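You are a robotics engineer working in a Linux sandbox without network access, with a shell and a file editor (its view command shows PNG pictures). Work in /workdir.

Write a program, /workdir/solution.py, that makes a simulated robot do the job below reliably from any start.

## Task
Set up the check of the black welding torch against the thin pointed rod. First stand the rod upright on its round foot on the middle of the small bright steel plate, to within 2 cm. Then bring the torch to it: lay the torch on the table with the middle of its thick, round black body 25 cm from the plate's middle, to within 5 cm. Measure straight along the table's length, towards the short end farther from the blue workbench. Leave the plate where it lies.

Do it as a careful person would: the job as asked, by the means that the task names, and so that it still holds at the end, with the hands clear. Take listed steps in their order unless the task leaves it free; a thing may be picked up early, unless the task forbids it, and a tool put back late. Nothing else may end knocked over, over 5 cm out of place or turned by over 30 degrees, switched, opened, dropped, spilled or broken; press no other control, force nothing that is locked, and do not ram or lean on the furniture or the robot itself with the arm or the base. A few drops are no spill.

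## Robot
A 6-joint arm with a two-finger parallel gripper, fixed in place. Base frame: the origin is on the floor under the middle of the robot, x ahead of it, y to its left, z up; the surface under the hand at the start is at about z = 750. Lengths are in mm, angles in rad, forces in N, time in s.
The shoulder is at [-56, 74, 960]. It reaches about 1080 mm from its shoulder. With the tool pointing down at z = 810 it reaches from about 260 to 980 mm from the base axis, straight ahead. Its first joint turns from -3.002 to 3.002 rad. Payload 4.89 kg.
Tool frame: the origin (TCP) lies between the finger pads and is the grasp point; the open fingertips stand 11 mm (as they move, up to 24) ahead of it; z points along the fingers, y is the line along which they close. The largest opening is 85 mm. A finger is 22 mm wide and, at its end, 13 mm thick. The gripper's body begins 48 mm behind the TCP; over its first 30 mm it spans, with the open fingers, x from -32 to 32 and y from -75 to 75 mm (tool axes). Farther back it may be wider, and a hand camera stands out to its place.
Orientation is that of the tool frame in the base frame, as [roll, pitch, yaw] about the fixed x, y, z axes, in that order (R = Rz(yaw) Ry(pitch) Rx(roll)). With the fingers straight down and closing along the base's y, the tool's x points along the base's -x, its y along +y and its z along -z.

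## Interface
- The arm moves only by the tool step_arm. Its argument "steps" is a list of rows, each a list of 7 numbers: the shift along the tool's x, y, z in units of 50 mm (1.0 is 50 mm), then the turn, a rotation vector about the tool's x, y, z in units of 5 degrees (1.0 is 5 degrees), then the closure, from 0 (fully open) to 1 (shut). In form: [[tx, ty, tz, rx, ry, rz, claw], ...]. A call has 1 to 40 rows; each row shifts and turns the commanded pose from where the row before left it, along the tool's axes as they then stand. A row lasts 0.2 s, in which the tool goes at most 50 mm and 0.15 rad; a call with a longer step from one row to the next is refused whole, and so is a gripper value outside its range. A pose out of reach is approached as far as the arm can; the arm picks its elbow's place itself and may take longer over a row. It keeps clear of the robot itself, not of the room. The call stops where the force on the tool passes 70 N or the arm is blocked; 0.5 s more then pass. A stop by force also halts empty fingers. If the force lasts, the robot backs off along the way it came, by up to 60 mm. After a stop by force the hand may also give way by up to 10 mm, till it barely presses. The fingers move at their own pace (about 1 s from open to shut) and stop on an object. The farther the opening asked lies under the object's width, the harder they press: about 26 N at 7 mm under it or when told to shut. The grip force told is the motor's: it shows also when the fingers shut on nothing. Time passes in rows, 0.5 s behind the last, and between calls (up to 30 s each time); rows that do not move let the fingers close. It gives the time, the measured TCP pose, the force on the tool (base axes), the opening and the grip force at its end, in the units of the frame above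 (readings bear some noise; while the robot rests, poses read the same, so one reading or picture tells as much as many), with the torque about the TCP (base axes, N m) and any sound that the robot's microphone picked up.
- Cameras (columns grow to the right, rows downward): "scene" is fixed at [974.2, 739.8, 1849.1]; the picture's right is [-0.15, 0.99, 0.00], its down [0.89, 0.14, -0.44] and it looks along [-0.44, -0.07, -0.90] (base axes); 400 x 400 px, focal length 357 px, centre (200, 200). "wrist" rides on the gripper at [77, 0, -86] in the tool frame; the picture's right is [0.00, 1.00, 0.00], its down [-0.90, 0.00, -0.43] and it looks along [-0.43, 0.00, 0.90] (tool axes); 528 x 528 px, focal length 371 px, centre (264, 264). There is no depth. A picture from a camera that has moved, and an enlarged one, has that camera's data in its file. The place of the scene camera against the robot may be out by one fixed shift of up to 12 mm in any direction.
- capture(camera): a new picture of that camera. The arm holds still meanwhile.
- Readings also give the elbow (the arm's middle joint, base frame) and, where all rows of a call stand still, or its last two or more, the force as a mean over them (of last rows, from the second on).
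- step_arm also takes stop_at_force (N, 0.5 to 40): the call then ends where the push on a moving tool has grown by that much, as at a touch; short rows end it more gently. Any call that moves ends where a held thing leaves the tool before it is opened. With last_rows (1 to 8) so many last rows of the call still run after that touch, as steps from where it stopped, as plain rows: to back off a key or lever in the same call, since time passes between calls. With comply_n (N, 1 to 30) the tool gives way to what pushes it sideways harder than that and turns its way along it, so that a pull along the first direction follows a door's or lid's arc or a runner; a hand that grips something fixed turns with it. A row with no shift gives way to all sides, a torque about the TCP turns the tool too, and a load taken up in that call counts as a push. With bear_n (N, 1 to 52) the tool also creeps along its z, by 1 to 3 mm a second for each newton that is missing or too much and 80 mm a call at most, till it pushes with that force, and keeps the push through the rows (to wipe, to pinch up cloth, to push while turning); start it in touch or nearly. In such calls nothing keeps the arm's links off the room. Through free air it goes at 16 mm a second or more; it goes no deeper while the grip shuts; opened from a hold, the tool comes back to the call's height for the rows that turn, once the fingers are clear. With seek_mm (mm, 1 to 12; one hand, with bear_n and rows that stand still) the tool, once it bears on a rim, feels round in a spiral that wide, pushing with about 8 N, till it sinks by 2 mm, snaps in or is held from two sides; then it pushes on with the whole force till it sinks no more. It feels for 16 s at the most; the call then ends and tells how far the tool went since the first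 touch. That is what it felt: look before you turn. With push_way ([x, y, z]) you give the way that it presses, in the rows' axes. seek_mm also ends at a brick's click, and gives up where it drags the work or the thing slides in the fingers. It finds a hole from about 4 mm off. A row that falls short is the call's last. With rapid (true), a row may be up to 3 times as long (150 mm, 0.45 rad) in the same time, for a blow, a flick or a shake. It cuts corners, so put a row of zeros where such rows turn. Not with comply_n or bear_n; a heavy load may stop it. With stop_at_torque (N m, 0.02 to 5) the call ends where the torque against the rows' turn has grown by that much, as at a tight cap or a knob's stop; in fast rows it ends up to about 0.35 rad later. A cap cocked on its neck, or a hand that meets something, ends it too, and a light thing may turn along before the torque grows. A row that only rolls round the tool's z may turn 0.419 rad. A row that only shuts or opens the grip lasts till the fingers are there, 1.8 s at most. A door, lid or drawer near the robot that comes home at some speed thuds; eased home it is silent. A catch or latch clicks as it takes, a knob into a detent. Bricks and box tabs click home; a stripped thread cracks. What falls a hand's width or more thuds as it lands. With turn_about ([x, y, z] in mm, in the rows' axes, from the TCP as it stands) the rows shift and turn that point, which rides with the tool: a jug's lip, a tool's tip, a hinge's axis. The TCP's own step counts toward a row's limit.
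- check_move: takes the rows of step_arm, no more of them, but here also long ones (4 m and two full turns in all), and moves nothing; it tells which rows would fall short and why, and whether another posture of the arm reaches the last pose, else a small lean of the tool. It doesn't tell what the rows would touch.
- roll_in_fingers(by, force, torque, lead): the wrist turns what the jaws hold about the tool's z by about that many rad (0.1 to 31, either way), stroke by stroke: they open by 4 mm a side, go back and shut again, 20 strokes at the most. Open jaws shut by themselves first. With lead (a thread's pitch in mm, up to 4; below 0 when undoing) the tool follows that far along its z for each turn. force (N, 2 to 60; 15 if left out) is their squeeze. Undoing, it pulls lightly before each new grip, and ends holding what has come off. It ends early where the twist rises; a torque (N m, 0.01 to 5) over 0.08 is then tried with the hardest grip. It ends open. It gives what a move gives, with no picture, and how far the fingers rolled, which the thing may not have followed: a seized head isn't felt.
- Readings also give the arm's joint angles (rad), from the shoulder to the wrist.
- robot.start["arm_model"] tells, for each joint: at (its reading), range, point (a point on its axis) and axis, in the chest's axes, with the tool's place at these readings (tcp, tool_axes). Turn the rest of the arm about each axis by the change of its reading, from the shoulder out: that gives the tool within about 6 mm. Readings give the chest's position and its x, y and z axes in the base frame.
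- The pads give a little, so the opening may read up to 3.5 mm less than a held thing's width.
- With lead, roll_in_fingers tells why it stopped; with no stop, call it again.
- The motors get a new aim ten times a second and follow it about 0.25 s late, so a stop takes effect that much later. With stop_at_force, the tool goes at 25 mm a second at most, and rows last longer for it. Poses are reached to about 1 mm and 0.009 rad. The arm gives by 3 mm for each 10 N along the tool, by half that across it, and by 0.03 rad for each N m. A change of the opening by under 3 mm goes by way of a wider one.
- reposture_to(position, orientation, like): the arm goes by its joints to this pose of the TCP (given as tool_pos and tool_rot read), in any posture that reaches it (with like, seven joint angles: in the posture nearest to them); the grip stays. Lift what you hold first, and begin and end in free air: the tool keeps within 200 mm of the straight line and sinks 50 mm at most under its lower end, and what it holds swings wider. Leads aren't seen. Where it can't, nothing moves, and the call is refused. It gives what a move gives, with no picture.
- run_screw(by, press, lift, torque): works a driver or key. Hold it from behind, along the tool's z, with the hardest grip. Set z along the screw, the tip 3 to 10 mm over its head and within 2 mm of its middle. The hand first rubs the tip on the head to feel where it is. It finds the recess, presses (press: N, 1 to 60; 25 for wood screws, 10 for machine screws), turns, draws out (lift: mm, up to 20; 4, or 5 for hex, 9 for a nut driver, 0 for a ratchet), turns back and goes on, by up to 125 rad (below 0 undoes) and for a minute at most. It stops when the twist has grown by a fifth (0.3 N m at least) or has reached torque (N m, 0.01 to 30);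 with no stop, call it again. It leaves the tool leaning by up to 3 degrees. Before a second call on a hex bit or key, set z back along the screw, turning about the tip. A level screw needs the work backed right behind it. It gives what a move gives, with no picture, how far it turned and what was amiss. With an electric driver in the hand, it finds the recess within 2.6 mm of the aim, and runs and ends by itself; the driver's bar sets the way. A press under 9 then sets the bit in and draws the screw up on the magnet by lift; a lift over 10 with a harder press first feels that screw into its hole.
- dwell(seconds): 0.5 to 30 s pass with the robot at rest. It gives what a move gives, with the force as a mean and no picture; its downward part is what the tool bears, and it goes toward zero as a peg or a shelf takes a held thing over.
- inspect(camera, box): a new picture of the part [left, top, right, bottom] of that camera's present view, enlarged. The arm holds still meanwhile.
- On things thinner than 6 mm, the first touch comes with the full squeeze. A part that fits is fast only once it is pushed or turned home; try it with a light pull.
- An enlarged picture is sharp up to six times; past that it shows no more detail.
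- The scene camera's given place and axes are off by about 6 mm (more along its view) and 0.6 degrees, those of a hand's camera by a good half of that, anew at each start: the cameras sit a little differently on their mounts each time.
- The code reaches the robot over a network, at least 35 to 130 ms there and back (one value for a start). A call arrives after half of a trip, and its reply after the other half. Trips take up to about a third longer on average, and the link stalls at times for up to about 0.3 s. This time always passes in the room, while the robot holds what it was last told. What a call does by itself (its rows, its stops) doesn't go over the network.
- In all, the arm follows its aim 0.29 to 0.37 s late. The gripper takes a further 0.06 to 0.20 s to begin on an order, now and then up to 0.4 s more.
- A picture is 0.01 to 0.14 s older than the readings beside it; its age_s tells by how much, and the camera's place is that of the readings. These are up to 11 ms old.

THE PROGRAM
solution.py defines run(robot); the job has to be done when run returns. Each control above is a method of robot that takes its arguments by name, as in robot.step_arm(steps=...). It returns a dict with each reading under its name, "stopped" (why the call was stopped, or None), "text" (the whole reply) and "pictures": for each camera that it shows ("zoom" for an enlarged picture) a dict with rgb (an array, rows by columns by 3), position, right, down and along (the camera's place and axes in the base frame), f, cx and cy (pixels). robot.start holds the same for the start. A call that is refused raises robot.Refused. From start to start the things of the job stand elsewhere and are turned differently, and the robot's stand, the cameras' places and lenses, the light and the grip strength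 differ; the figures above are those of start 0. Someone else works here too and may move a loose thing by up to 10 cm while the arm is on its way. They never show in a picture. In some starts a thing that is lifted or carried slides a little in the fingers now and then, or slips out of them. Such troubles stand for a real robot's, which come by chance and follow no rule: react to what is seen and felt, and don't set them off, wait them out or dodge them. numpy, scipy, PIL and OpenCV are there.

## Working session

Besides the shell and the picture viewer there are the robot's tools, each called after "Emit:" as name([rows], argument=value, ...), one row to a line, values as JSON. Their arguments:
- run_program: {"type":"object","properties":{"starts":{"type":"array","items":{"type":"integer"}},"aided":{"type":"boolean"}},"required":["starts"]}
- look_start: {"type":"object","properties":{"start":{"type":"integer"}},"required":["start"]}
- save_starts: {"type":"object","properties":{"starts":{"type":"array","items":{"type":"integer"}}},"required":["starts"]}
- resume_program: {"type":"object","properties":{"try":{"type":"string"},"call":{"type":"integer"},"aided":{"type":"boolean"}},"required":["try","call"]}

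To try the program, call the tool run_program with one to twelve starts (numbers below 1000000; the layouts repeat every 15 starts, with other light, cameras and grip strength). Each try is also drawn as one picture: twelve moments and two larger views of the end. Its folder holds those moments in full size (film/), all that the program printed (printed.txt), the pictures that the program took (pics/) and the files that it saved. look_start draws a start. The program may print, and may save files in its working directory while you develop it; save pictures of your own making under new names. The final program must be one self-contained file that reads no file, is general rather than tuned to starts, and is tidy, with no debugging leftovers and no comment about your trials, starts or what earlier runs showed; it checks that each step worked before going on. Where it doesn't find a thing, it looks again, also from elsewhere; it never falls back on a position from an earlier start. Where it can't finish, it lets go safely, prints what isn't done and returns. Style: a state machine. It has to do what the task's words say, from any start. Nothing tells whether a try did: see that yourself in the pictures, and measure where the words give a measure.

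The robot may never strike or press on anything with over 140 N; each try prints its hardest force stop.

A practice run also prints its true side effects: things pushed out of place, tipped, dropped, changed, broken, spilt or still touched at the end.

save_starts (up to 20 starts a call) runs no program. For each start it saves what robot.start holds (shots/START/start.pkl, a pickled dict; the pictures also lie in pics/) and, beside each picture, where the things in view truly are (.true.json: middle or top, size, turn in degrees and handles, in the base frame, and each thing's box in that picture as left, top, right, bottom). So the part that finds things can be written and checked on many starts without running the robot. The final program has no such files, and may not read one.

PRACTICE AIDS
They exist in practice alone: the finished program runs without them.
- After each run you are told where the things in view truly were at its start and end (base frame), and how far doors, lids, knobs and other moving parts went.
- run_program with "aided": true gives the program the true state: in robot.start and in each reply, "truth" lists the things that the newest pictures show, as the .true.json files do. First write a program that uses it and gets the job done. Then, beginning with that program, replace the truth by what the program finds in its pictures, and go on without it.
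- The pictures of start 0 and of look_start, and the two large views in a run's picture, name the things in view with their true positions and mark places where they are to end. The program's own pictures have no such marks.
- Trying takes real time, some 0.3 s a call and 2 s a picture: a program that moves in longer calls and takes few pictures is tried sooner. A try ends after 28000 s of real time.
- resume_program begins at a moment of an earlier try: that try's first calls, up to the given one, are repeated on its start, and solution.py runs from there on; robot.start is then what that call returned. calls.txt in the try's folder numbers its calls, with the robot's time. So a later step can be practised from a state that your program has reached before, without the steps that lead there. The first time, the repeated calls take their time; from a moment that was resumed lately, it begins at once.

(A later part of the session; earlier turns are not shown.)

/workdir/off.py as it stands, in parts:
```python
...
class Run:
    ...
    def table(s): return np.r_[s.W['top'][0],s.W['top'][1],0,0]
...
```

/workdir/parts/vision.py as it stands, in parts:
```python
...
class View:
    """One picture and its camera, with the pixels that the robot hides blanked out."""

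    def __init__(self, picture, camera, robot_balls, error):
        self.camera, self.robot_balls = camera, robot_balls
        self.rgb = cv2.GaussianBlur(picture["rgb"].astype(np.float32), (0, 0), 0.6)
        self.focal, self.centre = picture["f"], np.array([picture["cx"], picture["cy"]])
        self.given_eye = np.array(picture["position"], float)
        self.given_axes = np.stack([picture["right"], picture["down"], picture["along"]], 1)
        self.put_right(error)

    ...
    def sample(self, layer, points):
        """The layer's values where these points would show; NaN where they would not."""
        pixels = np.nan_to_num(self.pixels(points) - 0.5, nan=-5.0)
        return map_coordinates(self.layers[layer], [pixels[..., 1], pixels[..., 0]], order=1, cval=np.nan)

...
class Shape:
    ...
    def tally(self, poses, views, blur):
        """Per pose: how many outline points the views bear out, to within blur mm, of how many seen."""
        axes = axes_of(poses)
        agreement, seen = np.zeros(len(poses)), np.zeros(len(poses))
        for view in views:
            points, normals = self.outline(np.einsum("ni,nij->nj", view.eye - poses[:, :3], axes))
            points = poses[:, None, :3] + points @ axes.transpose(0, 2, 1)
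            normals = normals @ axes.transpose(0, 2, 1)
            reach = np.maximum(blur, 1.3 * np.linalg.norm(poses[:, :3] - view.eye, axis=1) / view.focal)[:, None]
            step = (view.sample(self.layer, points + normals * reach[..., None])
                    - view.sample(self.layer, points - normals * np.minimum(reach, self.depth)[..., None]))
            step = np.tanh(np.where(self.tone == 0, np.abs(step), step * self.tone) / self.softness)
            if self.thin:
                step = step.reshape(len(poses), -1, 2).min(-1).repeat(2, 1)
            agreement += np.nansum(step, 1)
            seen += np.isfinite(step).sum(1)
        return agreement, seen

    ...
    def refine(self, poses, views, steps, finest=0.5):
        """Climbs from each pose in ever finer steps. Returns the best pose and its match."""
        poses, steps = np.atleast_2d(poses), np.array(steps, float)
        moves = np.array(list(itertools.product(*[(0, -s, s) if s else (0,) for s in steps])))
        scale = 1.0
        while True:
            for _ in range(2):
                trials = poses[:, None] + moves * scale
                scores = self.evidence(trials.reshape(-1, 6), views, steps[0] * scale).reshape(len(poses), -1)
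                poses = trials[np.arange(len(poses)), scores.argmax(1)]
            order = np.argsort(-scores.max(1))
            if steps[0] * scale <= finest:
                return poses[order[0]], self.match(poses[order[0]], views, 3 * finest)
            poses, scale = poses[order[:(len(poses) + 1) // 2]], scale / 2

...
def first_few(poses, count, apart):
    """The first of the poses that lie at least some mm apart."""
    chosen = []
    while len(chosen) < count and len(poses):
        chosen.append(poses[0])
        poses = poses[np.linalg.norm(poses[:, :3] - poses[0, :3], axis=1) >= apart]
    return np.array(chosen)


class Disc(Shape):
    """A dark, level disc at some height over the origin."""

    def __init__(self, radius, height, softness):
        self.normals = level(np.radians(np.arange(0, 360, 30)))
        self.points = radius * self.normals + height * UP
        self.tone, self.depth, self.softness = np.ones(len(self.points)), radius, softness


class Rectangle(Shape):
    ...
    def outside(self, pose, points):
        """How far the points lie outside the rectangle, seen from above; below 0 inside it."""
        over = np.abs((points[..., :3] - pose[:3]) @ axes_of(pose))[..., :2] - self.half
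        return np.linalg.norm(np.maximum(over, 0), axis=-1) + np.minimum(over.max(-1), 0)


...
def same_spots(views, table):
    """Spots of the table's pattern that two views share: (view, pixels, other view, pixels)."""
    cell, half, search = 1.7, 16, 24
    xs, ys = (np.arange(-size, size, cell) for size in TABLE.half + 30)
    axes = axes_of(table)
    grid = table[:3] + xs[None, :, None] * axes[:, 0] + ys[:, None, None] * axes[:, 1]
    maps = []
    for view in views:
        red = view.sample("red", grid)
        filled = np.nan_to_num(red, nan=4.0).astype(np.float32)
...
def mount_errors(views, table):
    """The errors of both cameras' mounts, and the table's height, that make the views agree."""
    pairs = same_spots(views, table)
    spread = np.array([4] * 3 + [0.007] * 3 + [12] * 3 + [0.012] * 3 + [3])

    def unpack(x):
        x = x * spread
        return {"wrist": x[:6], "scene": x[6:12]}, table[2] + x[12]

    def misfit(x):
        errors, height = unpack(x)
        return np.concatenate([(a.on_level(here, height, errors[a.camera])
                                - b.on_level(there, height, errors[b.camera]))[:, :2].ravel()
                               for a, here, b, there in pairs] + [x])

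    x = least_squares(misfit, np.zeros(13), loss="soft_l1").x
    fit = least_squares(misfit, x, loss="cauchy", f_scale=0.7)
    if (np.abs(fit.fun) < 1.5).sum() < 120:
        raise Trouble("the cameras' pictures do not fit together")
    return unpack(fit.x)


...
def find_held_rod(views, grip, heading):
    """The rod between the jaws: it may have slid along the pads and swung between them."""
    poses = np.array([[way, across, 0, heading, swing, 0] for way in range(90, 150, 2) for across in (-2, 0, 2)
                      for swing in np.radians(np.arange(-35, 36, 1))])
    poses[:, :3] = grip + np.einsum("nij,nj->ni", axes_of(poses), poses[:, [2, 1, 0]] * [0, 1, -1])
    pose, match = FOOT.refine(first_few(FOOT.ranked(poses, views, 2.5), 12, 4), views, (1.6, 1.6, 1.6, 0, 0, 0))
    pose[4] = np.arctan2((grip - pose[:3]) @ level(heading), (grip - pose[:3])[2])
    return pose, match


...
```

```bash
cd /workdir && cat > parts/a_head.py <<'E'
"""Sets up the torch check: stands the pointed rod on the middle of the steel plate, then lays
the torch 25 cm from the plate, towards the table's end that is farther from the workbench.

Lengths are in mm, angles in rad and forces in N, all in the robot's base frame.
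"""
import itertools
from enum import Enum, auto

import cv2
import numpy as np
from scipy.ndimage import map_coordinates
from scipy.optimize import least_squares
from scipy.spatial.transform import Rotation

UP = np.array([0.0, 0.0, 1.0])
NO_BALLS = np.zeros((0, 4))
FULL_OPENING = 85.0
ROUGH_TABLE_HEIGHT = 750.0


class Trouble(Exception):
    """A step did not work out."""


# ------------------------------------------------------------------------------- geometry
# A thing's pose is [x, y, z, heading, pitch, roll]. The room it takes up is a set of balls,
# each [x, y, z, radius].
# A hand pose is [x, y, z, heading, lean]: the jaws close horizontally, the camera is on the
# side opposite to the heading, and the fingers lean from straight down towards the heading.

def wrap(angle):
    return (angle + np.pi) % (2 * np.pi) - np.pi


def unit(v):
    return v / np.maximum(np.linalg.norm(v, axis=-1, keepdims=True), 1e-9)


def level(heading):
    """The horizontal unit vector(s) of a heading."""
    heading = np.asarray(heading, float)
    return np.stack([np.cos(heading), np.sin(heading), np.zeros_like(heading)], -1)


def bearing(v):
    return np.arctan2(v[..., 1], v[..., 0])


def apart(a, b):
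    """The horizontal distance between points or poses."""
    return np.linalg.norm(a[..., :2] - b[..., :2], axis=-1)


def thing_pose(point, heading=0.0, pitch=0.0, roll=0.0):
    return np.r_[point, heading, pitch, roll]


def axes_of(poses):
    return Rotation.from_euler("ZYX", poses[..., 3:]).as_matrix()


def hand_pose(point, heading, lean):
    return np.r_[point, heading, lean]


def hand_axes(poses):
    """The tool's axes as matrix columns, for one hand pose or many."""
    ahead, lean = level(poses[..., 3]), poses[..., 4, None]
    z = np.sin(lean) * ahead - np.cos(lean) * UP
    y = np.cross(UP, ahead)
    return np.stack([np.cross(y, z), y, z], -1)


def shifted(pose, by):
    return np.r_[pose[:3] + by, pose[3:]]


def backed_off(hand, distance, rise=0.0):
    return shifted(hand, rise * UP - distance * hand_axes(hand)[:, 2])


def carried(balls, points, axes):
    """Balls given in a frame's own axes, at each of the frame's places (N, 3), (N, 3, 3)."""
    centres = points[:, None] + balls[:, :3] @ axes.transpose(0, 2, 1)
    return np.concatenate([centres, np.broadcast_to(balls[:, 3:], centres.shape[:2] + (1,))], -1)


def placed(balls, pose):
    return carried(balls, pose[None, :3], axes_of(pose[None]))[0]


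def gaps(balls, others):
    """The least gap of each set of balls (..., K, 4) to the other balls (M, 4)."""
    distance = np.linalg.norm(balls[..., None, :3] - others[:, :3], axis=-1)
    return (distance - balls[..., None, 3] - others[:, 3]).min((-1, -2), initial=np.inf)
E
cat > parts/b_see.py <<'E'


# ------------------------------------------------------------------- outlines in pictures

def blurred(image, sigma):
    return cv2.GaussianBlur(image.astype(np.float32), (0, 0), sigma)


class View:
    """One picture and its camera, with the pixels that the robot hides blanked out."""

    def __init__(self, picture, camera, robot_balls, error):
        self.camera, self.robot_balls = camera, robot_balls
        self.log_rgb = np.log(blurred(picture["rgb"], 0.6) + 8)
        self.focal, self.centre = picture["f"], np.array([picture["cx"], picture["cy"]])
        self.given_eye = np.array(picture["position"], float)
        self.given_axes = np.stack([picture["right"], picture["down"], picture["along"]], 1)
        self.put_right(error)

    def mounted(self, error):
        """The camera's place and axes, given the error of its mount (a shift and a turn)."""
        return (self.given_eye + self.given_axes @ error[:3],
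                self.given_axes @ Rotation.from_rotvec(error[3:]).as_matrix())

    def put_right(self, error):
        self.eye, self.axes = self.mounted(error)
        rows, columns = np.indices(self.log_rgb.shape[:2])
        self.rays = self.rays_of(np.stack([columns, rows], -1) + 0.5, self.axes)
        self.open = np.ones(rows.shape, bool)
        for offset, radius in zip(self.robot_balls[:, :3] - self.eye, self.robot_balls[:, 3] + 4):
            if np.linalg.norm(offset) > radius + 20:
                self.open &= self.rays @ offset < np.sqrt(offset @ offset - radius ** 2)
        log = np.where(self.open[..., None], self.log_rgb, np.nan)
        self.layers = {"shade": log.max(-1), "red": log[..., 0], "green": log @ [-1.2, 3.4, -1.8]}

    def rays_of(self, pixels, axes):
        depth = np.full(pixels.shape[:-1] + (1,), self.focal)
        return unit(np.concatenate([pixels - self.centre, depth], -1) @ axes.T)

    def pixels(self, points):
        local = (points - self.eye) @ self.axes
        depth = np.where(local[..., 2:] > 20, local[..., 2:], np.nan)
        return self.centre + self.focal * local[..., :2] / depth

    def sample(self, layer, points):
        """The layer's values where these points would show; NaN where they would not."""
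        pixels = np.nan_to_num(self.pixels(points) - 0.5, nan=-5.0)
        return map_coordinates(self.layers[layer], [pixels[..., 1], pixels[..., 0]], order=1, cval=np.nan)

    def on_level(self, pixels, height, error):
        eye, axes = self.mounted(error)
        rays = self.rays_of(pixels, axes)
        return eye + rays * (height - eye[2]) / rays[:, 2:]


class Shape:
    """An outline. Inside each of its points it is darker (tone 1) or brighter (-1) than
    outside, or either (0). A thin shape counts a pair of points only if both match."""
    layer, softness, thin = "shade", 0.3, False

    def outline(self, eyes):
        """The points and their outward normals as seen from each eye, in the shape's axes."""
        return self.points, self.normals

    def tally(self, poses, views, blur):
        """Per pose: how many points the views bear out to within blur mm, and how many they see."""
        origins, axes = poses[:, :3], axes_of(poses)
        agreement, seen = np.zeros(len(poses)), np.zeros(len(poses))
        for view in views:
            points, normals = self.outline(np.einsum("ni,nij->nj", view.eye - origins, axes))
            points = origins[:, None] + points @ axes.transpose(0, 2, 1)
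            normals = normals @ axes.transpose(0, 2, 1)
            pixel = np.linalg.norm(origins - view.eye, axis=1)[:, None, None] / view.focal
            reach = np.maximum(blur, 1.3 * pixel)
            step = (view.sample(self.layer, points + normals * reach)
                    - view.sample(self.layer, points - normals * np.minimum(reach, self.depth[:, None])))
            step = np.tanh(np.where(self.tone == 0, np.abs(step), step * self.tone) / self.softness)
            if self.thin:
                step = step.reshape(len(poses), -1, 2).min(-1).repeat(2, 1)
            agreement += np.nansum(step, 1)
            seen += np.isfinite(step).sum(1)
        return agreement, seen

    def evidence(self, poses, views, blur):
        parts = np.array_split(poses, len(poses) * len(self.tone) // 100000 + 1)
        agreement, seen = np.hstack([self.tally(part, views, blur) for part in parts])
        return agreement - 0.2 * seen

    def match(self, pose, views, blur):
        """How well the views show the outline at this pose, up to 1."""
        agreement, seen = self.tally(pose[None], views, blur)
        return agreement[0] / (seen[0] + 0.25 * len(self.tone))

    def ranked(self, poses, views, blur):
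        """The poses, from the likeliest down."""
        return poses[np.argsort(-self.evidence(poses, views, blur))]

    def refine(self, poses, views, steps, finest):
        """Climbs from each pose in ever finer steps. Returns the best pose and its match."""
        poses, steps = np.atleast_2d(poses), np.array(steps, float)
        while True:
            moves = np.array(list(itertools.product(*[(0, -step, step) if step else (0,) for step in steps])))
            for _ in range(2):
                trials = poses[:, None] + moves
                scores = self.evidence(trials.reshape(-1, 6), views, steps[0]).reshape(len(poses), -1)
                poses = trials[np.arange(len(poses)), scores.argmax(1)]
            poses = poses[np.argsort(-scores.max(1))[:(len(poses) + 1) // 2]]
            if steps[0] <= finest:
                return poses[0], self.match(poses[0], views, 3 * finest)
            steps = steps / 2


class Disc(Shape):
    """A dark, level disc at some height over the origin."""

    def __init__(self, radius, height, softness):
        self.normals = level(np.radians(np.arange(0, 360, 30)))
        self.points = radius * self.normals + height * UP
        self.tone, self.depth = np.ones(len(self.points)), np.full(len(self.points), radius)
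        self.softness = softness


class Rectangle(Shape):
    def __init__(self, length, width, tone, layer, softness):
        self.half, self.layer, self.softness = np.array([length, width]) / 2, layer, softness
        rim = np.array([(t, side, 0, side) for t in np.linspace(-0.85, 0.85, 7) for side in (-1, 1)]
                       + [(side, t, side, 0) for t in np.linspace(-0.8, 0.8, 5) for side in (-1, 1)])
        self.points = np.c_[rim[:, :2] * self.half, np.zeros(len(rim))]
        self.normals = np.c_[rim[:, 2:], np.zeros(len(rim))]
        self.tone, self.depth = np.full(len(rim), tone), np.full(len(rim), width / 2)

    def outside(self, pose, points):
        """How far the points lie outside the rectangle, seen from above; below 0 inside it."""
        over = np.abs((points[..., :3] - pose[:3]) @ axes_of(pose))[..., :2] - self.half
        return np.linalg.norm(np.maximum(over, 0), axis=-1) + np.minimum(over.max(-1), 0)


def rib(way, radius, slope=0, tone=1, angles=(np.nan,)):
    """Pairs of outline points on a circle, some way along an axis. The slope is the angle by
    which their normals face along the axis. They lie at the given angles from the side that
    faces the eye, or else where the line of sight grazes the surface. Angles are in degrees."""
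    return [(way, radius, np.radians(slope), tone, np.radians(angle), side)
            for angle in angles for side in (-1, 1)]


class Turned(Shape):
    """A shape of round parts, each (start, axis, ribs)."""

    def __init__(self, *parts, thin=False):
        rows = np.array([[*(np.array(start) + way * np.array(axis)), *axis, *rest]
                         for start, axis, ribs in parts for way, *rest in itertools.chain(*ribs)])
        self.centres, self.directions = rows[:, :3], rows[:, 3:6]
        self.depth, self.slopes, self.tone = rows[:, 6], rows[:, 7:8], rows[:, 8]
        self.angles, self.sides, self.thin = rows[:, 9:10], rows[:, 10:], thin

    def outline(self, eyes):
        sight = unit(eyes[:, None] - self.centres)
        along = (sight * self.directions).sum(-1, keepdims=True)
        facing = unit(sight - along * self.directions)
        grazing = -np.tan(self.slopes) * along / np.sqrt(np.maximum(1 - along ** 2, 1e-6))
        cos = np.where(np.isnan(self.angles), grazing, np.cos(self.angles))
        sin = self.sides * np.sqrt(np.where(np.abs(cos) < 1, 1 - cos ** 2, np.nan))
        radial = cos * facing + sin * np.cross(self.directions, facing)
        return (self.centres + self.depth[:, None] * radial,
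                np.cos(self.slopes) * radial + np.sin(self.slopes) * self.directions)


# ----------------------------------------------------------------------------- the things

ORIGIN, AHEAD = (0, 0, 0), (1, 0, 0)

# The origins of the table and the plate are the middles of their tops.
TABLE = Rectangle(1200, 800, 1, "green", 0.4)
PLATE, PLATE_HEIGHT = Rectangle(150, 100, -1, "shade", 0.2), 10.0
PLATE_BALLS = np.array([[x, y, -10, 12] for x in np.linspace(-68, 68, 7) for y in np.linspace(-43, 43, 5)])

# The offcut of tube is only in the way. It shows best by its black mouth.
TUBE_MOUTH = Disc(20.5, 100, 0.6)
TUBE_BALLS = np.array([[0, 0, z, 31] for z in (15, 48, 80)])

# The rod's origin is under its magnetic foot, and its shaft runs along z.
FOOT_RADIUS, LYING_PITCH = 20.0, np.radians(98.3)
FOOT_RIBS = [rib(0.3, 20, -20, 1, (12, 36, 60)), rib(6.3, 19.8, 0, -1, (15, 45)),
             rib(6.5, 20, 0, 0, (100, 120, 140, 160))]
FOOT = Turned((ORIGIN, UP, FOOT_RIBS + [rib(40, 3), rib(55, 3)]))
SHAFT = Turned((ORIGIN, UP, [rib(way, 3) for way in range(28, 130, 25)]), thin=True)
ROD = Turned((ORIGIN, UP, FOOT_RIBS + [rib(way, 3) for way in range(30, 130, 11)]
              + [rib(131, 2.8, 22), rib(134, 1.8, 40)]), thin=True)
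ROD_BALLS = np.array([[0, 0, 8, 22]] + [[0, 0, z, 7] for z in range(34, 138, 11)])

# The torch's origin is the middle of its round body; its neck sets out along x and then bends.
# It rests on its body and its nozzle, with the bend to either side.
BEND, BENT = np.array([185, 0, 0]), np.array([0.755, -0.656, 0])
TORCH_HEIGHT, TORCH_PITCH, TORCH_ROLLS = 47.5, np.radians(11), np.radians([-12, -168])
BULGE = Turned((ORIGIN, UP, [rib(48 * np.sin(slope), 48 * np.cos(slope), np.degrees(slope))
                             for slope in np.radians([-35, -18, 0, 18, 35])]))
TORCH = Turned(
    (ORIGIN, AHEAD, [rib(-62, 46, 0, -1), rib(-54, 45, -90, 1, (15, 45)), rib(-36, 42.5, -90, 1, (15, 45)),
                     rib(-26, 42, -12), rib(-10, 47.5, -15), rib(-2, 48.3), rib(7, 48.3, 10),
                     rib(14, 46.5, 20), rib(22, 44, 30), rib(31, 37, 42), rib(44, 27, 20),
                     rib(57, 17.5), rib(64, 17.3), rib(70, 16.8)]
     + [rib(way, 8.5) for way in (79, 90, 105, 120, 135, 150, 165)]),
    (BEND, BENT, [rib(20, 8.5), rib(38, 8.5), rib(51, 9, 90, 1, (15, 45)),
                  rib(70, 10, 0, -1), rib(90, 9.5, 0, -1)]))
TORCH_BALLS = np.array([[-58, 0, 0, 50], [-28, 0, 0, 46], [0, 0, 0, 49], [35, 0, 0, 33], [60, 0, 0, 19]]
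                       + [[way, 0, 0, 10] for way in range(85, 186, 20)]
                       + [[*(BEND + way * BENT), 11] for way in range(20, 101, 20)])


def grid_points(centre, half, step):
    """A level grid that spans half (x, y) to each side of the centre pose."""
    xs, ys = (np.arange(-(size // step), size // step + 1) * step for size in half)
    offsets = np.stack(np.meshgrid(xs, ys), -1).reshape(-1, 2)
    return centre[:3] + offsets @ axes_of(centre)[:, :2].T


def poses_at(points, headings=(0.0,), pitch=0.0, roll=0.0):
    return np.vstack([np.c_[points, np.tile([heading, pitch, roll], (len(points), 1))] for heading in headings])


def first_few(poses, count, spacing):
    """The first of the poses that lie at least some mm apart."""
    chosen = []
    while len(chosen) < count and len(poses):
        chosen.append(poses[0])
        poses = poses[np.linalg.norm(poses[:, :3] - poses[0, :3], axis=1) >= spacing]
    return np.array(chosen)


def headings_every(degrees, up_to=360):
    return np.radians(np.arange(0, up_to, degrees))


def find_table(views, height):
    poses = poses_at(grid_points(thing_pose(height * UP), (1100, 1100), 50), headings_every(5, 180))
    return TABLE.refine(first_few(TABLE.ranked(poses, views, 45), 8, 120), views, (44, 44, 0, 0.06, 0, 0), 11)


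def find_plate(views, centre, half):
    poses = poses_at(grid_points(centre, half, 16) + PLATE_HEIGHT * UP, headings_every(15, 180))
    return PLATE.refine(first_few(PLATE.ranked(poses, views, 13), 12, 20), views, (8, 8, 0, 0.12, 0, 0), 1)


def find_tube(views, centre, half, torch):
    points = grid_points(centre, half, 8)
    poses = poses_at(points[apart(points, torch) > 70])
    return TUBE_MOUTH.refine(first_few(TUBE_MOUTH.ranked(poses, views, 7), 8, 20), views, (5, 5, 0, 0, 0, 0), 1.25)


def find_torch(views, centre, half):
    spots = BULGE.ranked(poses_at(grid_points(centre, half, 12) + TORCH_HEIGHT * UP), views, 12)[:400, :3]
    poses = TORCH.ranked(poses_at(spots, headings_every(7.5), TORCH_PITCH, TORCH_ROLLS[0]), views, 9)
    poses = [np.r_[pose[:5], roll] for pose in first_few(poses, 8, 13) for roll in TORCH_ROLLS]
    return TORCH.refine(poses, views, (6, 6, 0, 0.05, 0.02, 0.15), 0.75)


def find_standing_rod(views, centre, half, plate):
    points = grid_points(centre, half, 3.5)
    points[PLATE.outside(plate, points) < 0] += PLATE_HEIGHT * UP
    poses = ROD.ranked(SHAFT.ranked(poses_at(points), views, 4)[:1500], views, 3)
    return ROD.refine(first_few(poses, 16, 5), views, (2, 2, 0, 0, 0, 0), 0.5)


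def find_held_rod(views, grip, heading, length):
    """The rod that hangs from the grip point by about this length. It may have slid along
    the pads, and swung between them."""
    poses = np.array([[0, across, -way, heading, swing, 0] for way in np.arange(length - 14, length + 46, 2)
                      for across in (-2, 0, 2) for swing in np.radians(np.arange(-30, 31))])
    poses[:, :3] = grip + np.einsum("nij,nj->ni", axes_of(poses), poses[:, :3])
    poses = first_few(FOOT.ranked(poses, views, 2.5), 12, 4)
    pose, match = FOOT.refine(poses, views, (2, 2, 2, 0, 0, 0), 0.5)
    shaft = grip - pose[:3]
    return thing_pose(pose[:3], heading, np.arctan2(shaft @ level(heading), shaft[2])), match


def workbench_evidence(view, table):
    """How much a view shows of blue paint next to wooden boards, beyond the table."""
    red, green, blue = np.moveaxis(view.log_rgb, -1, 0)
    way = (table[2] - view.eye[2]) / np.minimum(view.rays[..., 2:], -1e-6)
    beyond = view.open & (TABLE.outside(table, view.eye + way * view.rays) > 30)
    walls = beyond & (green >= np.percentile(green[beyond], 70))
    warmth, brightness = red - blue - np.median((red - blue)[walls]), green - np.median(green[walls])
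    paint = beyond & (warmth < -0.45) & (brightness < -0.6)
    wood = beyond & (warmth > 0.25) & (brightness > -1.0)
    return np.sqrt(blurred(paint, 12) * blurred(wood, 12)).mean()


# --------------------------------------------------------------------- camera calibration

def shared_spots(views, table):
    """Spots of the table's pattern that two views share: (view, pixels, other view, pixels)."""
    cell, half, search = 1.7, 16, 24
    xs, ys = (np.arange(-size, size, cell) for size in TABLE.half + 10)
    axes = axes_of(table)
    grid = table[:3] + xs[None, :, None] * axes[:, 0] + ys[:, None, None] * axes[:, 1]
    maps = []
    for view in views:
        red = view.sample("red", grid)
        filled = np.nan_to_num(red, nan=4.0)
        band = blurred(filled, 1.0) - blurred(filled, 3.5)
        whole = cv2.erode(np.isfinite(red).astype(np.uint8), np.ones((2 * half + 6,) * 2, np.uint8))
        maps.append((view, band / np.sqrt(blurred(band * band, 3) + 1e-4), whole))

    edge, pairs = half + search, []
    for (view, pattern, whole), (other, other_pattern, other_whole) in itertools.combinations(maps, 2):
        if view.camera == other.camera == "scene":
            continue
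        spots = []
        for y, x in itertools.product(range(edge, len(ys) - edge, 26), range(edge, len(xs) - edge, 26)):
            if not (whole[y, x] and other_whole[y, x]):
                continue
            likeness = cv2.matchTemplate(other_pattern[y - edge:y + edge, x - edge:x + edge],
                                         pattern[y - half:y + half, x - half:x + half], cv2.TM_CCOEFF_NORMED)
            _, peak, _, (i, j) = cv2.minMaxLoc(likeness)
            if peak > 0.55 and 0 < i < 2 * search and 0 < j < 2 * search:
                before, after = likeness[[j, j - 1], [i - 1, i]], likeness[[j, j + 1], [i + 1, i]]
                shift = np.array([i, j]) - search + 0.5 * (before - after) / (before + after - 2 * peak - 1e-6)
                spots.append([grid[y, x], grid[y, x] + axes[:, :2] @ shift * cell])
        if len(spots) >= 3:
            spots = np.array(spots)
            pairs.append((view, view.pixels(spots[:, 0]), other, other.pixels(spots[:, 1])))
    return pairs


def mount_errors(views, table):
    """The errors of both cameras' mounts, and the table's height, that make the views agree."""
    pairs = shared_spots(views, table)
    spread = np.array([4] * 3 + [0.007] * 3 + [12] * 3 + [0.012] * 3 + [3])

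    def unpack(x):
        x = x * spread
        return {"wrist": x[:6], "scene": x[6:12]}, table[2] + x[12]

    def misfit(x):
        errors, height = unpack(x)
        return np.concatenate([x] + [(a.on_level(here, height, errors[a.camera])
                                      - b.on_level(there, height, errors[b.camera]))[:, :2].ravel()
                                     for a, here, b, there in pairs])

    rough = least_squares(misfit, np.zeros(len(spread)), loss="soft_l1")
    fit = least_squares(misfit, rough.x, loss="cauchy", f_scale=0.7)
    if (np.abs(fit.fun) < 1.5).sum() < 200:
        raise Trouble("the cameras' pictures do not fit together")
    return unpack(fit.x)
E
cat > parts/c_move.py <<'E'


# -------------------------------------------------------------------------------- the arm

class Body:
    """The arm's geometry: which hand poses it reaches, and the room it takes up there."""

    def __init__(self, start):
        model = start["arm_model"]
        points = np.array(model["point"]) + start["chest position"]
        tcp = np.array(model["tcp"]) + start["chest position"]
        across, tool_z, out = np.array(model["axis"][1]), np.array(model["axis"][6]), level(model["at"][0])

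        def in_plane(a, b):
            return np.hypot((a - b) @ out, (a - b)[2])

        self.ranges, self.hub = np.array(model["range"]), points[0]
        self.upper_arm, self.forearm = in_plane(points[3], points[1]), in_plane(points[4], points[3])
        self.offset = (points[5] - self.hub) @ across
        self.hand_length = (tcp - points[5]) @ tool_z
        self.wrist_link = np.linalg.norm(tcp - self.hand_length * tool_z - points[5])
        self.stand = np.array([[*self.hub, 100], [*(self.hub - 100 * UP), 100]]
                              + [[x, y, self.hub[2] - 190, 85] for x in (-105, 0, 105) for y in (-105, 0, 105)])

    @staticmethod
    def hand_balls(opening):
        """Balls round the gripper and its camera, in tool axes."""
        pad, tip = opening / 2 + 6, 13 - 13 * (opening / FULL_OPENING) ** 2
        finger = np.array([[0, pad, tip, 12], [0, pad + 2, tip - 16, 14], [0, pad + 8, tip - 36, 20],
                           [0, 48, -72, 32]])
        trunk = [[0, 0, -85, 40], [0, 0, -120, 45], [0, 0, -155, 45], [0, 0, -195, 48],
                 [50, 0, -115, 22], [84, 0, -98, 28]]
        return np.vstack([finger, finger * [1, -1, 1, 1], trunk])

    def solve(self, points, axes, opening):
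        """For tool poses (N, 3), (N, 3, 3): the reach to spare (below 0 where there is none, or
        a joint would pass its range), and the balls round the hand and round the arm."""
        x, z = axes[..., 0], axes[..., 2]
        wrist = points - self.hand_length * z
        radius = apart(wrist, self.hub)
        pan = bearing(wrist - self.hub) - np.arcsin(np.minimum(self.offset / radius, 1))
        out, across = level(pan), level(pan + np.pi / 2)
        link = unit(np.cross(z, across))
        knuckle = wrist - self.wrist_link * link
        ahead, high = ((knuckle - self.hub) * out).sum(1), knuckle[:, 2] - self.hub[2]
        span, a, b = np.hypot(ahead, high), self.upper_arm, self.forearm
        bend = np.arccos(np.clip((span ** 2 - a * a - b * b) / (2 * a * b), -1, 1))
        lift = np.arctan2(ahead, high) - np.arctan2(b * np.sin(bend), a + b * np.cos(bend))
        pitch = np.arctan2(link[:, 2], (link * out).sum(1)) + lift + bend
        roll = np.arctan2((np.cross(x, link) * z).sum(1), -(x * link).sum(1))
        allowed = (radius > self.offset + 90) & (np.abs((z * across).sum(1)) < 0.94)
        allowed &= bend < self.ranges[3, 1] - 0.25
        for joint, angle in ((0, pan), (1, lift), (4, pitch), (6, roll)):
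            allowed &= (angle > self.ranges[joint, 0] + 0.1) & (angle < self.ranges[joint, 1] - 0.1)
        spare = np.where(allowed, 0.996 * (a + b) - span, -1000.0)

        elbow = self.hub + a * (np.sin(lift)[:, None] * out + np.cos(lift)[:, None] * UP)
        shoulder, forearm_end = self.hub + self.offset * across, knuckle - self.offset * across
        arm = [(wrist, 52), (wrist - 30 * z, 50), (knuckle, 52), (knuckle - 30 * link, 50),
               (knuckle - 70 * across, 50), (forearm_end - 15 * across, 55)]
        arm += [(elbow + t * (forearm_end - elbow), 68 - 25 * t) for t in np.linspace(0, 0.85, 7)]
        arm += [(shoulder + t * (elbow - self.hub), 72) for t in np.linspace(0, 1, 7)]
        arm = np.stack([np.c_[centre, np.full(len(points), size)] for centre, size in arm], 1)
        return spare, carried(self.hand_balls(opening), points, axes), arm


def poses_along(route, step, turn, ease=False):
    """Hand poses along a route's straight legs, at most step mm and turn rad apart."""
    poses = []
    for a, b in zip(route, route[1:]):
        rows = max(np.linalg.norm((b - a)[:3]) / step, np.linalg.norm((b - a)[3:]) / turn)
        count = int(np.ceil(rows * (1.5 if ease else 1) - 1e-6))
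        share = np.linspace(0, 1, count + 1)[1:, None]
        poses += list(a + (share * share * (3 - 2 * share) if ease else share) * (b - a))
    return np.array(poses or [route[-1]])


class Arm:
    """Moves the hand along routes that keep clear of the table and of what is on it."""

    def __init__(self, robot):
        self.robot, self.reading, self.body = robot, robot.start, Body(robot.start)
        self.opening = FULL_OPENING    # what the fingers are told
        self.load = NO_BALLS           # what is held, in tool axes
        self.table = thing_pose(ROUGH_TABLE_HEIGHT * UP)

    @property
    def point(self):
        return np.array(self.reading["tool_pos"], float)

    @property
    def axes(self):
        return Rotation.from_euler("xyz", self.reading["tool_rot"]).as_matrix()

    @property
    def pose(self):
        axes = self.axes
        heading = bearing(axes[:, 1]) - np.pi / 2
        return self.unwound(hand_pose(self.point, heading, np.arctan2(axes[:, 2] @ level(heading), -axes[2, 2])))

    def outward(self, point):
        return bearing(point[:3] - self.body.hub)

    def unwound(self, pose):
        """The same pose, with its heading counted from the wrist's mid position."""
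        middle = self.outward(pose) - 0.2
        return hand_pose(pose[:3], middle + wrap(pose[3] - middle), pose[4])

    def balls(self):
        """Balls round the hand and the arm as they stand."""
        _, hand, arm = self.body.solve(self.point[None], self.axes[None], self.reading["opening"])
        return np.vstack([hand[0], arm[0]])

    def take_up(self, balls):
        self.load = np.c_[(balls[:, :3] - self.point) @ self.axes, balls[:, 3]]

    def judge(self, poses, obstacles, opening, load=NO_BALLS):
        """Per hand pose: the reach to spare, the least gap to the obstacles (for a load also to
        the table's edge), and the least height over the table."""
        poses = np.atleast_2d(poses)
        points, axes = poses[:, :3], hand_axes(poses)
        spare, hand, arm = self.body.solve(points, axes, opening)
        load = carried(load, points, axes)
        everything = np.concatenate([hand, load, arm], 1)
        gap = np.minimum.reduce([gaps(everything, obstacles), gaps(hand, self.body.stand),
                                 (-TABLE.outside(self.table, load)).min(1, initial=np.inf)])
        return spare, gap, (everything[..., 2] - everything[..., 3]).min(1) - self.table[2]

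    def route_to(self, goal, obstacles, margins):
        """The shortest of a family of routes (up, in, round, down) with the widest of the margins."""
        start, goal = self.pose, self.unwound(goal)
        hand = (obstacles, max(self.opening, self.reading["opening"]), self.load)
        end_spare, end_gap, end_height = self.judge([start, goal], *hand)
        if end_spare[1] < 0:
            raise Trouble("a pose is out of reach")
        sideways, low = np.cross(UP, unit((goal - start)[:3])), max(start[2], goal[2])
        routes = [[start, goal]]
        for rise, inward, side in itertools.product((0, 50, 120, 200, 300), (0, 80, 200),
                                                    (0, 90, -90, 180, -180, 320, -320)):
            a, b = (shifted(end, (low + rise - end[2]) * UP - inward * level(self.outward(end)))
                    for end in (start, goal))
            routes.append([start, a, shifted((a + b) / 2, side * sideways), b, goal])
        routes.sort(key=lambda route: np.linalg.norm(np.diff(route, axis=0)[:, :3] * [1, 1, 3], axis=1).sum())
        for margin, route in itertools.product(margins, routes):
            poses = poses_along(route, 15, 0.08)
            spare, gap, height = self.judge(poses, *hand)
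            # A tight start or goal may be left and reached, but the way widens from there.
            way = np.linalg.norm(poses[:, None, :3] - np.array([start[:3], goal[:3]]), axis=-1)
            needed = np.minimum((end_gap - 2 + 0.15 * way).min(1), margin)
            if (spare.min() >= min(0, end_spare[0] - 1) and (gap >= needed).all()
                    and height.min() >= min(15, end_height.min() - 3)):
                return route
        raise Trouble("there is no clear way for the arm")

    def follow(self, poses, **options):
        """Runs through the poses, one a row. Returns why it stopped short, or None."""
        closure = 1 - self.opening / FULL_OPENING
        for first in range(0, len(poses), 40):
            point, axes, rows = self.point, self.axes, []
            for pose in poses[first:first + 40]:
                turn = Rotation.from_matrix(axes.T @ hand_axes(pose)).as_rotvec(degrees=True)
                rows.append([*(axes.T @ (pose[:3] - point) / 50), *(turn / 5), closure])
                point, axes = pose[:3], hand_axes(pose)
            self.reading = self.robot.step_arm(steps=np.array(rows).tolist(), **options)
            if self.reading["stopped"]:
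                return self.reading["stopped"]
        return None

    def travel(self, poses):
        stopped = self.follow(poses)
        if stopped:
            raise Trouble(f"the arm stopped on its way ({stopped})")
        if np.linalg.norm(self.point - poses[-1][:3]) > 12:
            raise Trouble("the arm fell short of its goal")

    def go(self, goal, obstacles):
        """Goes round the obstacles to the goal: wide of them when empty, low and gently when loaded."""
        if len(self.load):
            self.travel(poses_along(self.route_to(goal, obstacles, (45, 20)), 28, 0.07, ease=True))
        else:
            self.travel(poses_along(self.route_to(goal, obstacles, (100, 50, 20)), 45, 0.12))

    def slide(self, goal, step):
        """Goes straight to the goal, by step mm a row."""
        self.travel(poses_along([self.pose, self.unwound(goal)], step, 0.05))

    def feel(self, goal, step, force):
        """Goes straight towards the goal till it meets the force. Tells whether it stopped short."""
        poses = poses_along([self.pose, self.unwound(goal)], step, 0.05)
        return bool(self.follow(poses, stop_at_force=force))

    def set_fingers(self, opening):
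        """Opens or shuts the fingers, and returns the opening that they reach."""
        self.opening = opening
        self.reading = self.robot.step_arm(steps=[[0, 0, 0, 0, 0, 0, 1 - opening / FULL_OPENING]])
        return self.reading["opening"]

    def weigh(self):
        """The mean downward pull on the resting hand."""
        self.reading = self.robot.dwell(seconds=0.8)
        return -self.reading["mean force"][2]
E
```

```text
(no output)
```

```bash
cd /workdir && ls -la . parts && cat parts/a_head.py
```

```text
.:
total 140
drwxr-xr-x  8 agent agent  4096 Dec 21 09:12 .
drwxr-xr-x 22 root  root   4096 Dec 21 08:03 ..
-rw-r--r--  1 agent agent   232 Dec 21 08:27 cal0.npy
-rw-r--r--  1 agent agent  3509 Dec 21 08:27 cal0.py
-rw-r--r--  1 agent agent  1744 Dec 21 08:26 fit0.py
-rw-r--r--  1 agent agent  1157 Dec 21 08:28 fit1.py
-rw-r--r--  1 agent agent  1736 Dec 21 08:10 lib0.py
-rw-r--r--  1 agent agent   495 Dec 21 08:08 mont.py
-rw-r--r--  1 agent agent  2732 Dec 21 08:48 off.py
drwxr-xr-x  2 agent agent  4096 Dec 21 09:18 parts
drwxr-xr-x  2 agent agent  4096 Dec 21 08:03 pics
drwxr-xr-x 29 agent agent  4096 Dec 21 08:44 runs
drwxr-xr-x 17 agent agent  4096 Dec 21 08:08 shots
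-rw-r--r--  1 agent agent   317 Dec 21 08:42 showlog.py
-rw-r--r--  1 agent agent 21515 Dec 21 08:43 solution.py
drwxr-xr-x  3 agent agent  4096 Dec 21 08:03 start0
-rw-r--r--  1 agent agent   546 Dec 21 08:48 t_cal.py
-rw-r--r--  1 agent agent  1005 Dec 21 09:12 t_dim.py
-rw-r--r--  1 agent agent   861 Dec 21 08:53 t_obj.py
-rw-r--r--  1 agent agent   473 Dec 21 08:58 t_obj2.py
-rw-r--r--  1 agent agent  1370 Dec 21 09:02 t_obj3.py
-rw-r--r--  1 agent agent  1507 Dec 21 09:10 t_obj4.py
-rw-r--r--  1 agent agent   914 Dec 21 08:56 t_ov.py
-rw-r--r--  1 agent agent   368 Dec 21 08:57 t_ov2.py
-rw-r--r--  1 agent agent   614 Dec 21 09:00 t_ov3.py
-rw-r--r--  1 agent agent   479 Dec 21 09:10 t_ov4.py
-rw-r--r--  1 agent agent   639 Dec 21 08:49 t_table.py
-rw-r--r--  1 agent agent  1079 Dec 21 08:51 t_table2.py
drwxr-xr-x  2 agent agent  4096 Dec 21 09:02 v
-rw-r--r--  1 agent agent  1054 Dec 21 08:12 vz.py

parts:
total 92
drwxr-xr-x 2 agent agent  4096 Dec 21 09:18 .
drwxr-xr-x 8 agent agent  4096 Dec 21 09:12 ..
-rw-r--r-- 1 agent agent  3006 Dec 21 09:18 a_head.py
-rw-r--r-- 1 agent agent 17938 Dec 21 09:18 b_see.py
-rw-r--r-- 1 agent agent 10753 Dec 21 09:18 c_move.py
-rw-r--r-- 1 agent agent 12435 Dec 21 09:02 motion.py
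-rw-r--r-- 1 agent agent  9093 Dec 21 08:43 proto.py
-rw-r--r-- 1 agent agent 16988 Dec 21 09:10 vision.py
"""Sets up the torch check: stands the pointed rod on the middle of the steel plate, then lays
the torch 25 cm from the plate, towards the table's end that is farther from the workbench.

Lengths are in mm, angles in rad and forces in N, all in the robot's base frame.
"""
import itertools
from enum import Enum, auto

import cv2
import numpy as np
from scipy.ndimage import map_coordinates
from scipy.optimize import least_squares
from scipy.spatial.transform import Rotation

UP = np.array([0.0, 0.0, 1.0])
NO_BALLS = np.zeros((0, 4))
FULL_OPENING = 85.0
ROUGH_TABLE_HEIGHT = 750.0


class Trouble(Exception):
    """A step did not work out."""


# ------------------------------------------------------------------------------- geometry
# A thing's pose is [x, y, z, heading, pitch, roll]. The room it takes up is a set of balls,
# each [x, y, z, radius].
# A hand pose is [x, y, z, heading, lean]: the jaws close horizontally, the camera is on the
# side opposite to the heading, and the fingers lean from straight down towards the heading.

def wrap(angle):
    return (angle + np.pi) % (2 * np.pi) - np.pi


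def unit(v):
    return v / np.maximum(np.linalg.norm(v, axis=-1, keepdims=True), 1e-9)


def level(heading):
    """The horizontal unit vector(s) of a heading."""
    heading = np.asarray(heading, float)
    return np.stack([np.cos(heading), np.sin(heading), np.zeros_like(heading)], -1)


def bearing(v):
    return np.arctan2(v[..., 1], v[..., 0])


def apart(a, b):
    """The horizontal distance between points or poses."""
    return np.linalg.norm(a[..., :2] - b[..., :2], axis=-1)


def thing_pose(point, heading=0.0, pitch=0.0, roll=0.0):
    return np.r_[point, heading, pitch, roll]


def axes_of(poses):
    return Rotation.from_euler("ZYX", poses[..., 3:]).as_matrix()


def hand_pose(point, heading, lean):
    return np.r_[point, heading, lean]


def hand_axes(poses):
    """The tool's axes as matrix columns, for one hand pose or many."""
    ahead, lean = level(poses[..., 3]), poses[..., 4, None]
    z = np.sin(lean) * ahead - np.cos(lean) * UP
    y = np.cross(UP, ahead)
    return np.stack([np.cross(y, z), y, z], -1)


def shifted(pose, by):
    return np.r_[pose[:3] + by, pose[3:]]


def backed_off(hand, distance, rise=0.0):
    return shifted(hand, rise * UP - distance * hand_axes(hand)[:, 2])


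def carried(balls, points, axes):
    """Balls given in a frame's own axes, at each of the frame's places (N, 3), (N, 3, 3)."""
    centres = points[:, None] + balls[:, :3] @ axes.transpose(0, 2, 1)
    return np.concatenate([centres, np.broadcast_to(balls[:, 3:], centres.shape[:2] + (1,))], -1)


def placed(balls, pose):
    return carried(balls, pose[None, :3], axes_of(pose[None]))[0]


def gaps(balls, others):
    """The least gap of each set of balls (..., K, 4) to the other balls (M, 4)."""
    distance = np.linalg.norm(balls[..., None, :3] - others[:, :3], axis=-1)
    return (distance - balls[..., None, 3] - others[:, 3]).min((-1, -2), initial=np.inf)
```

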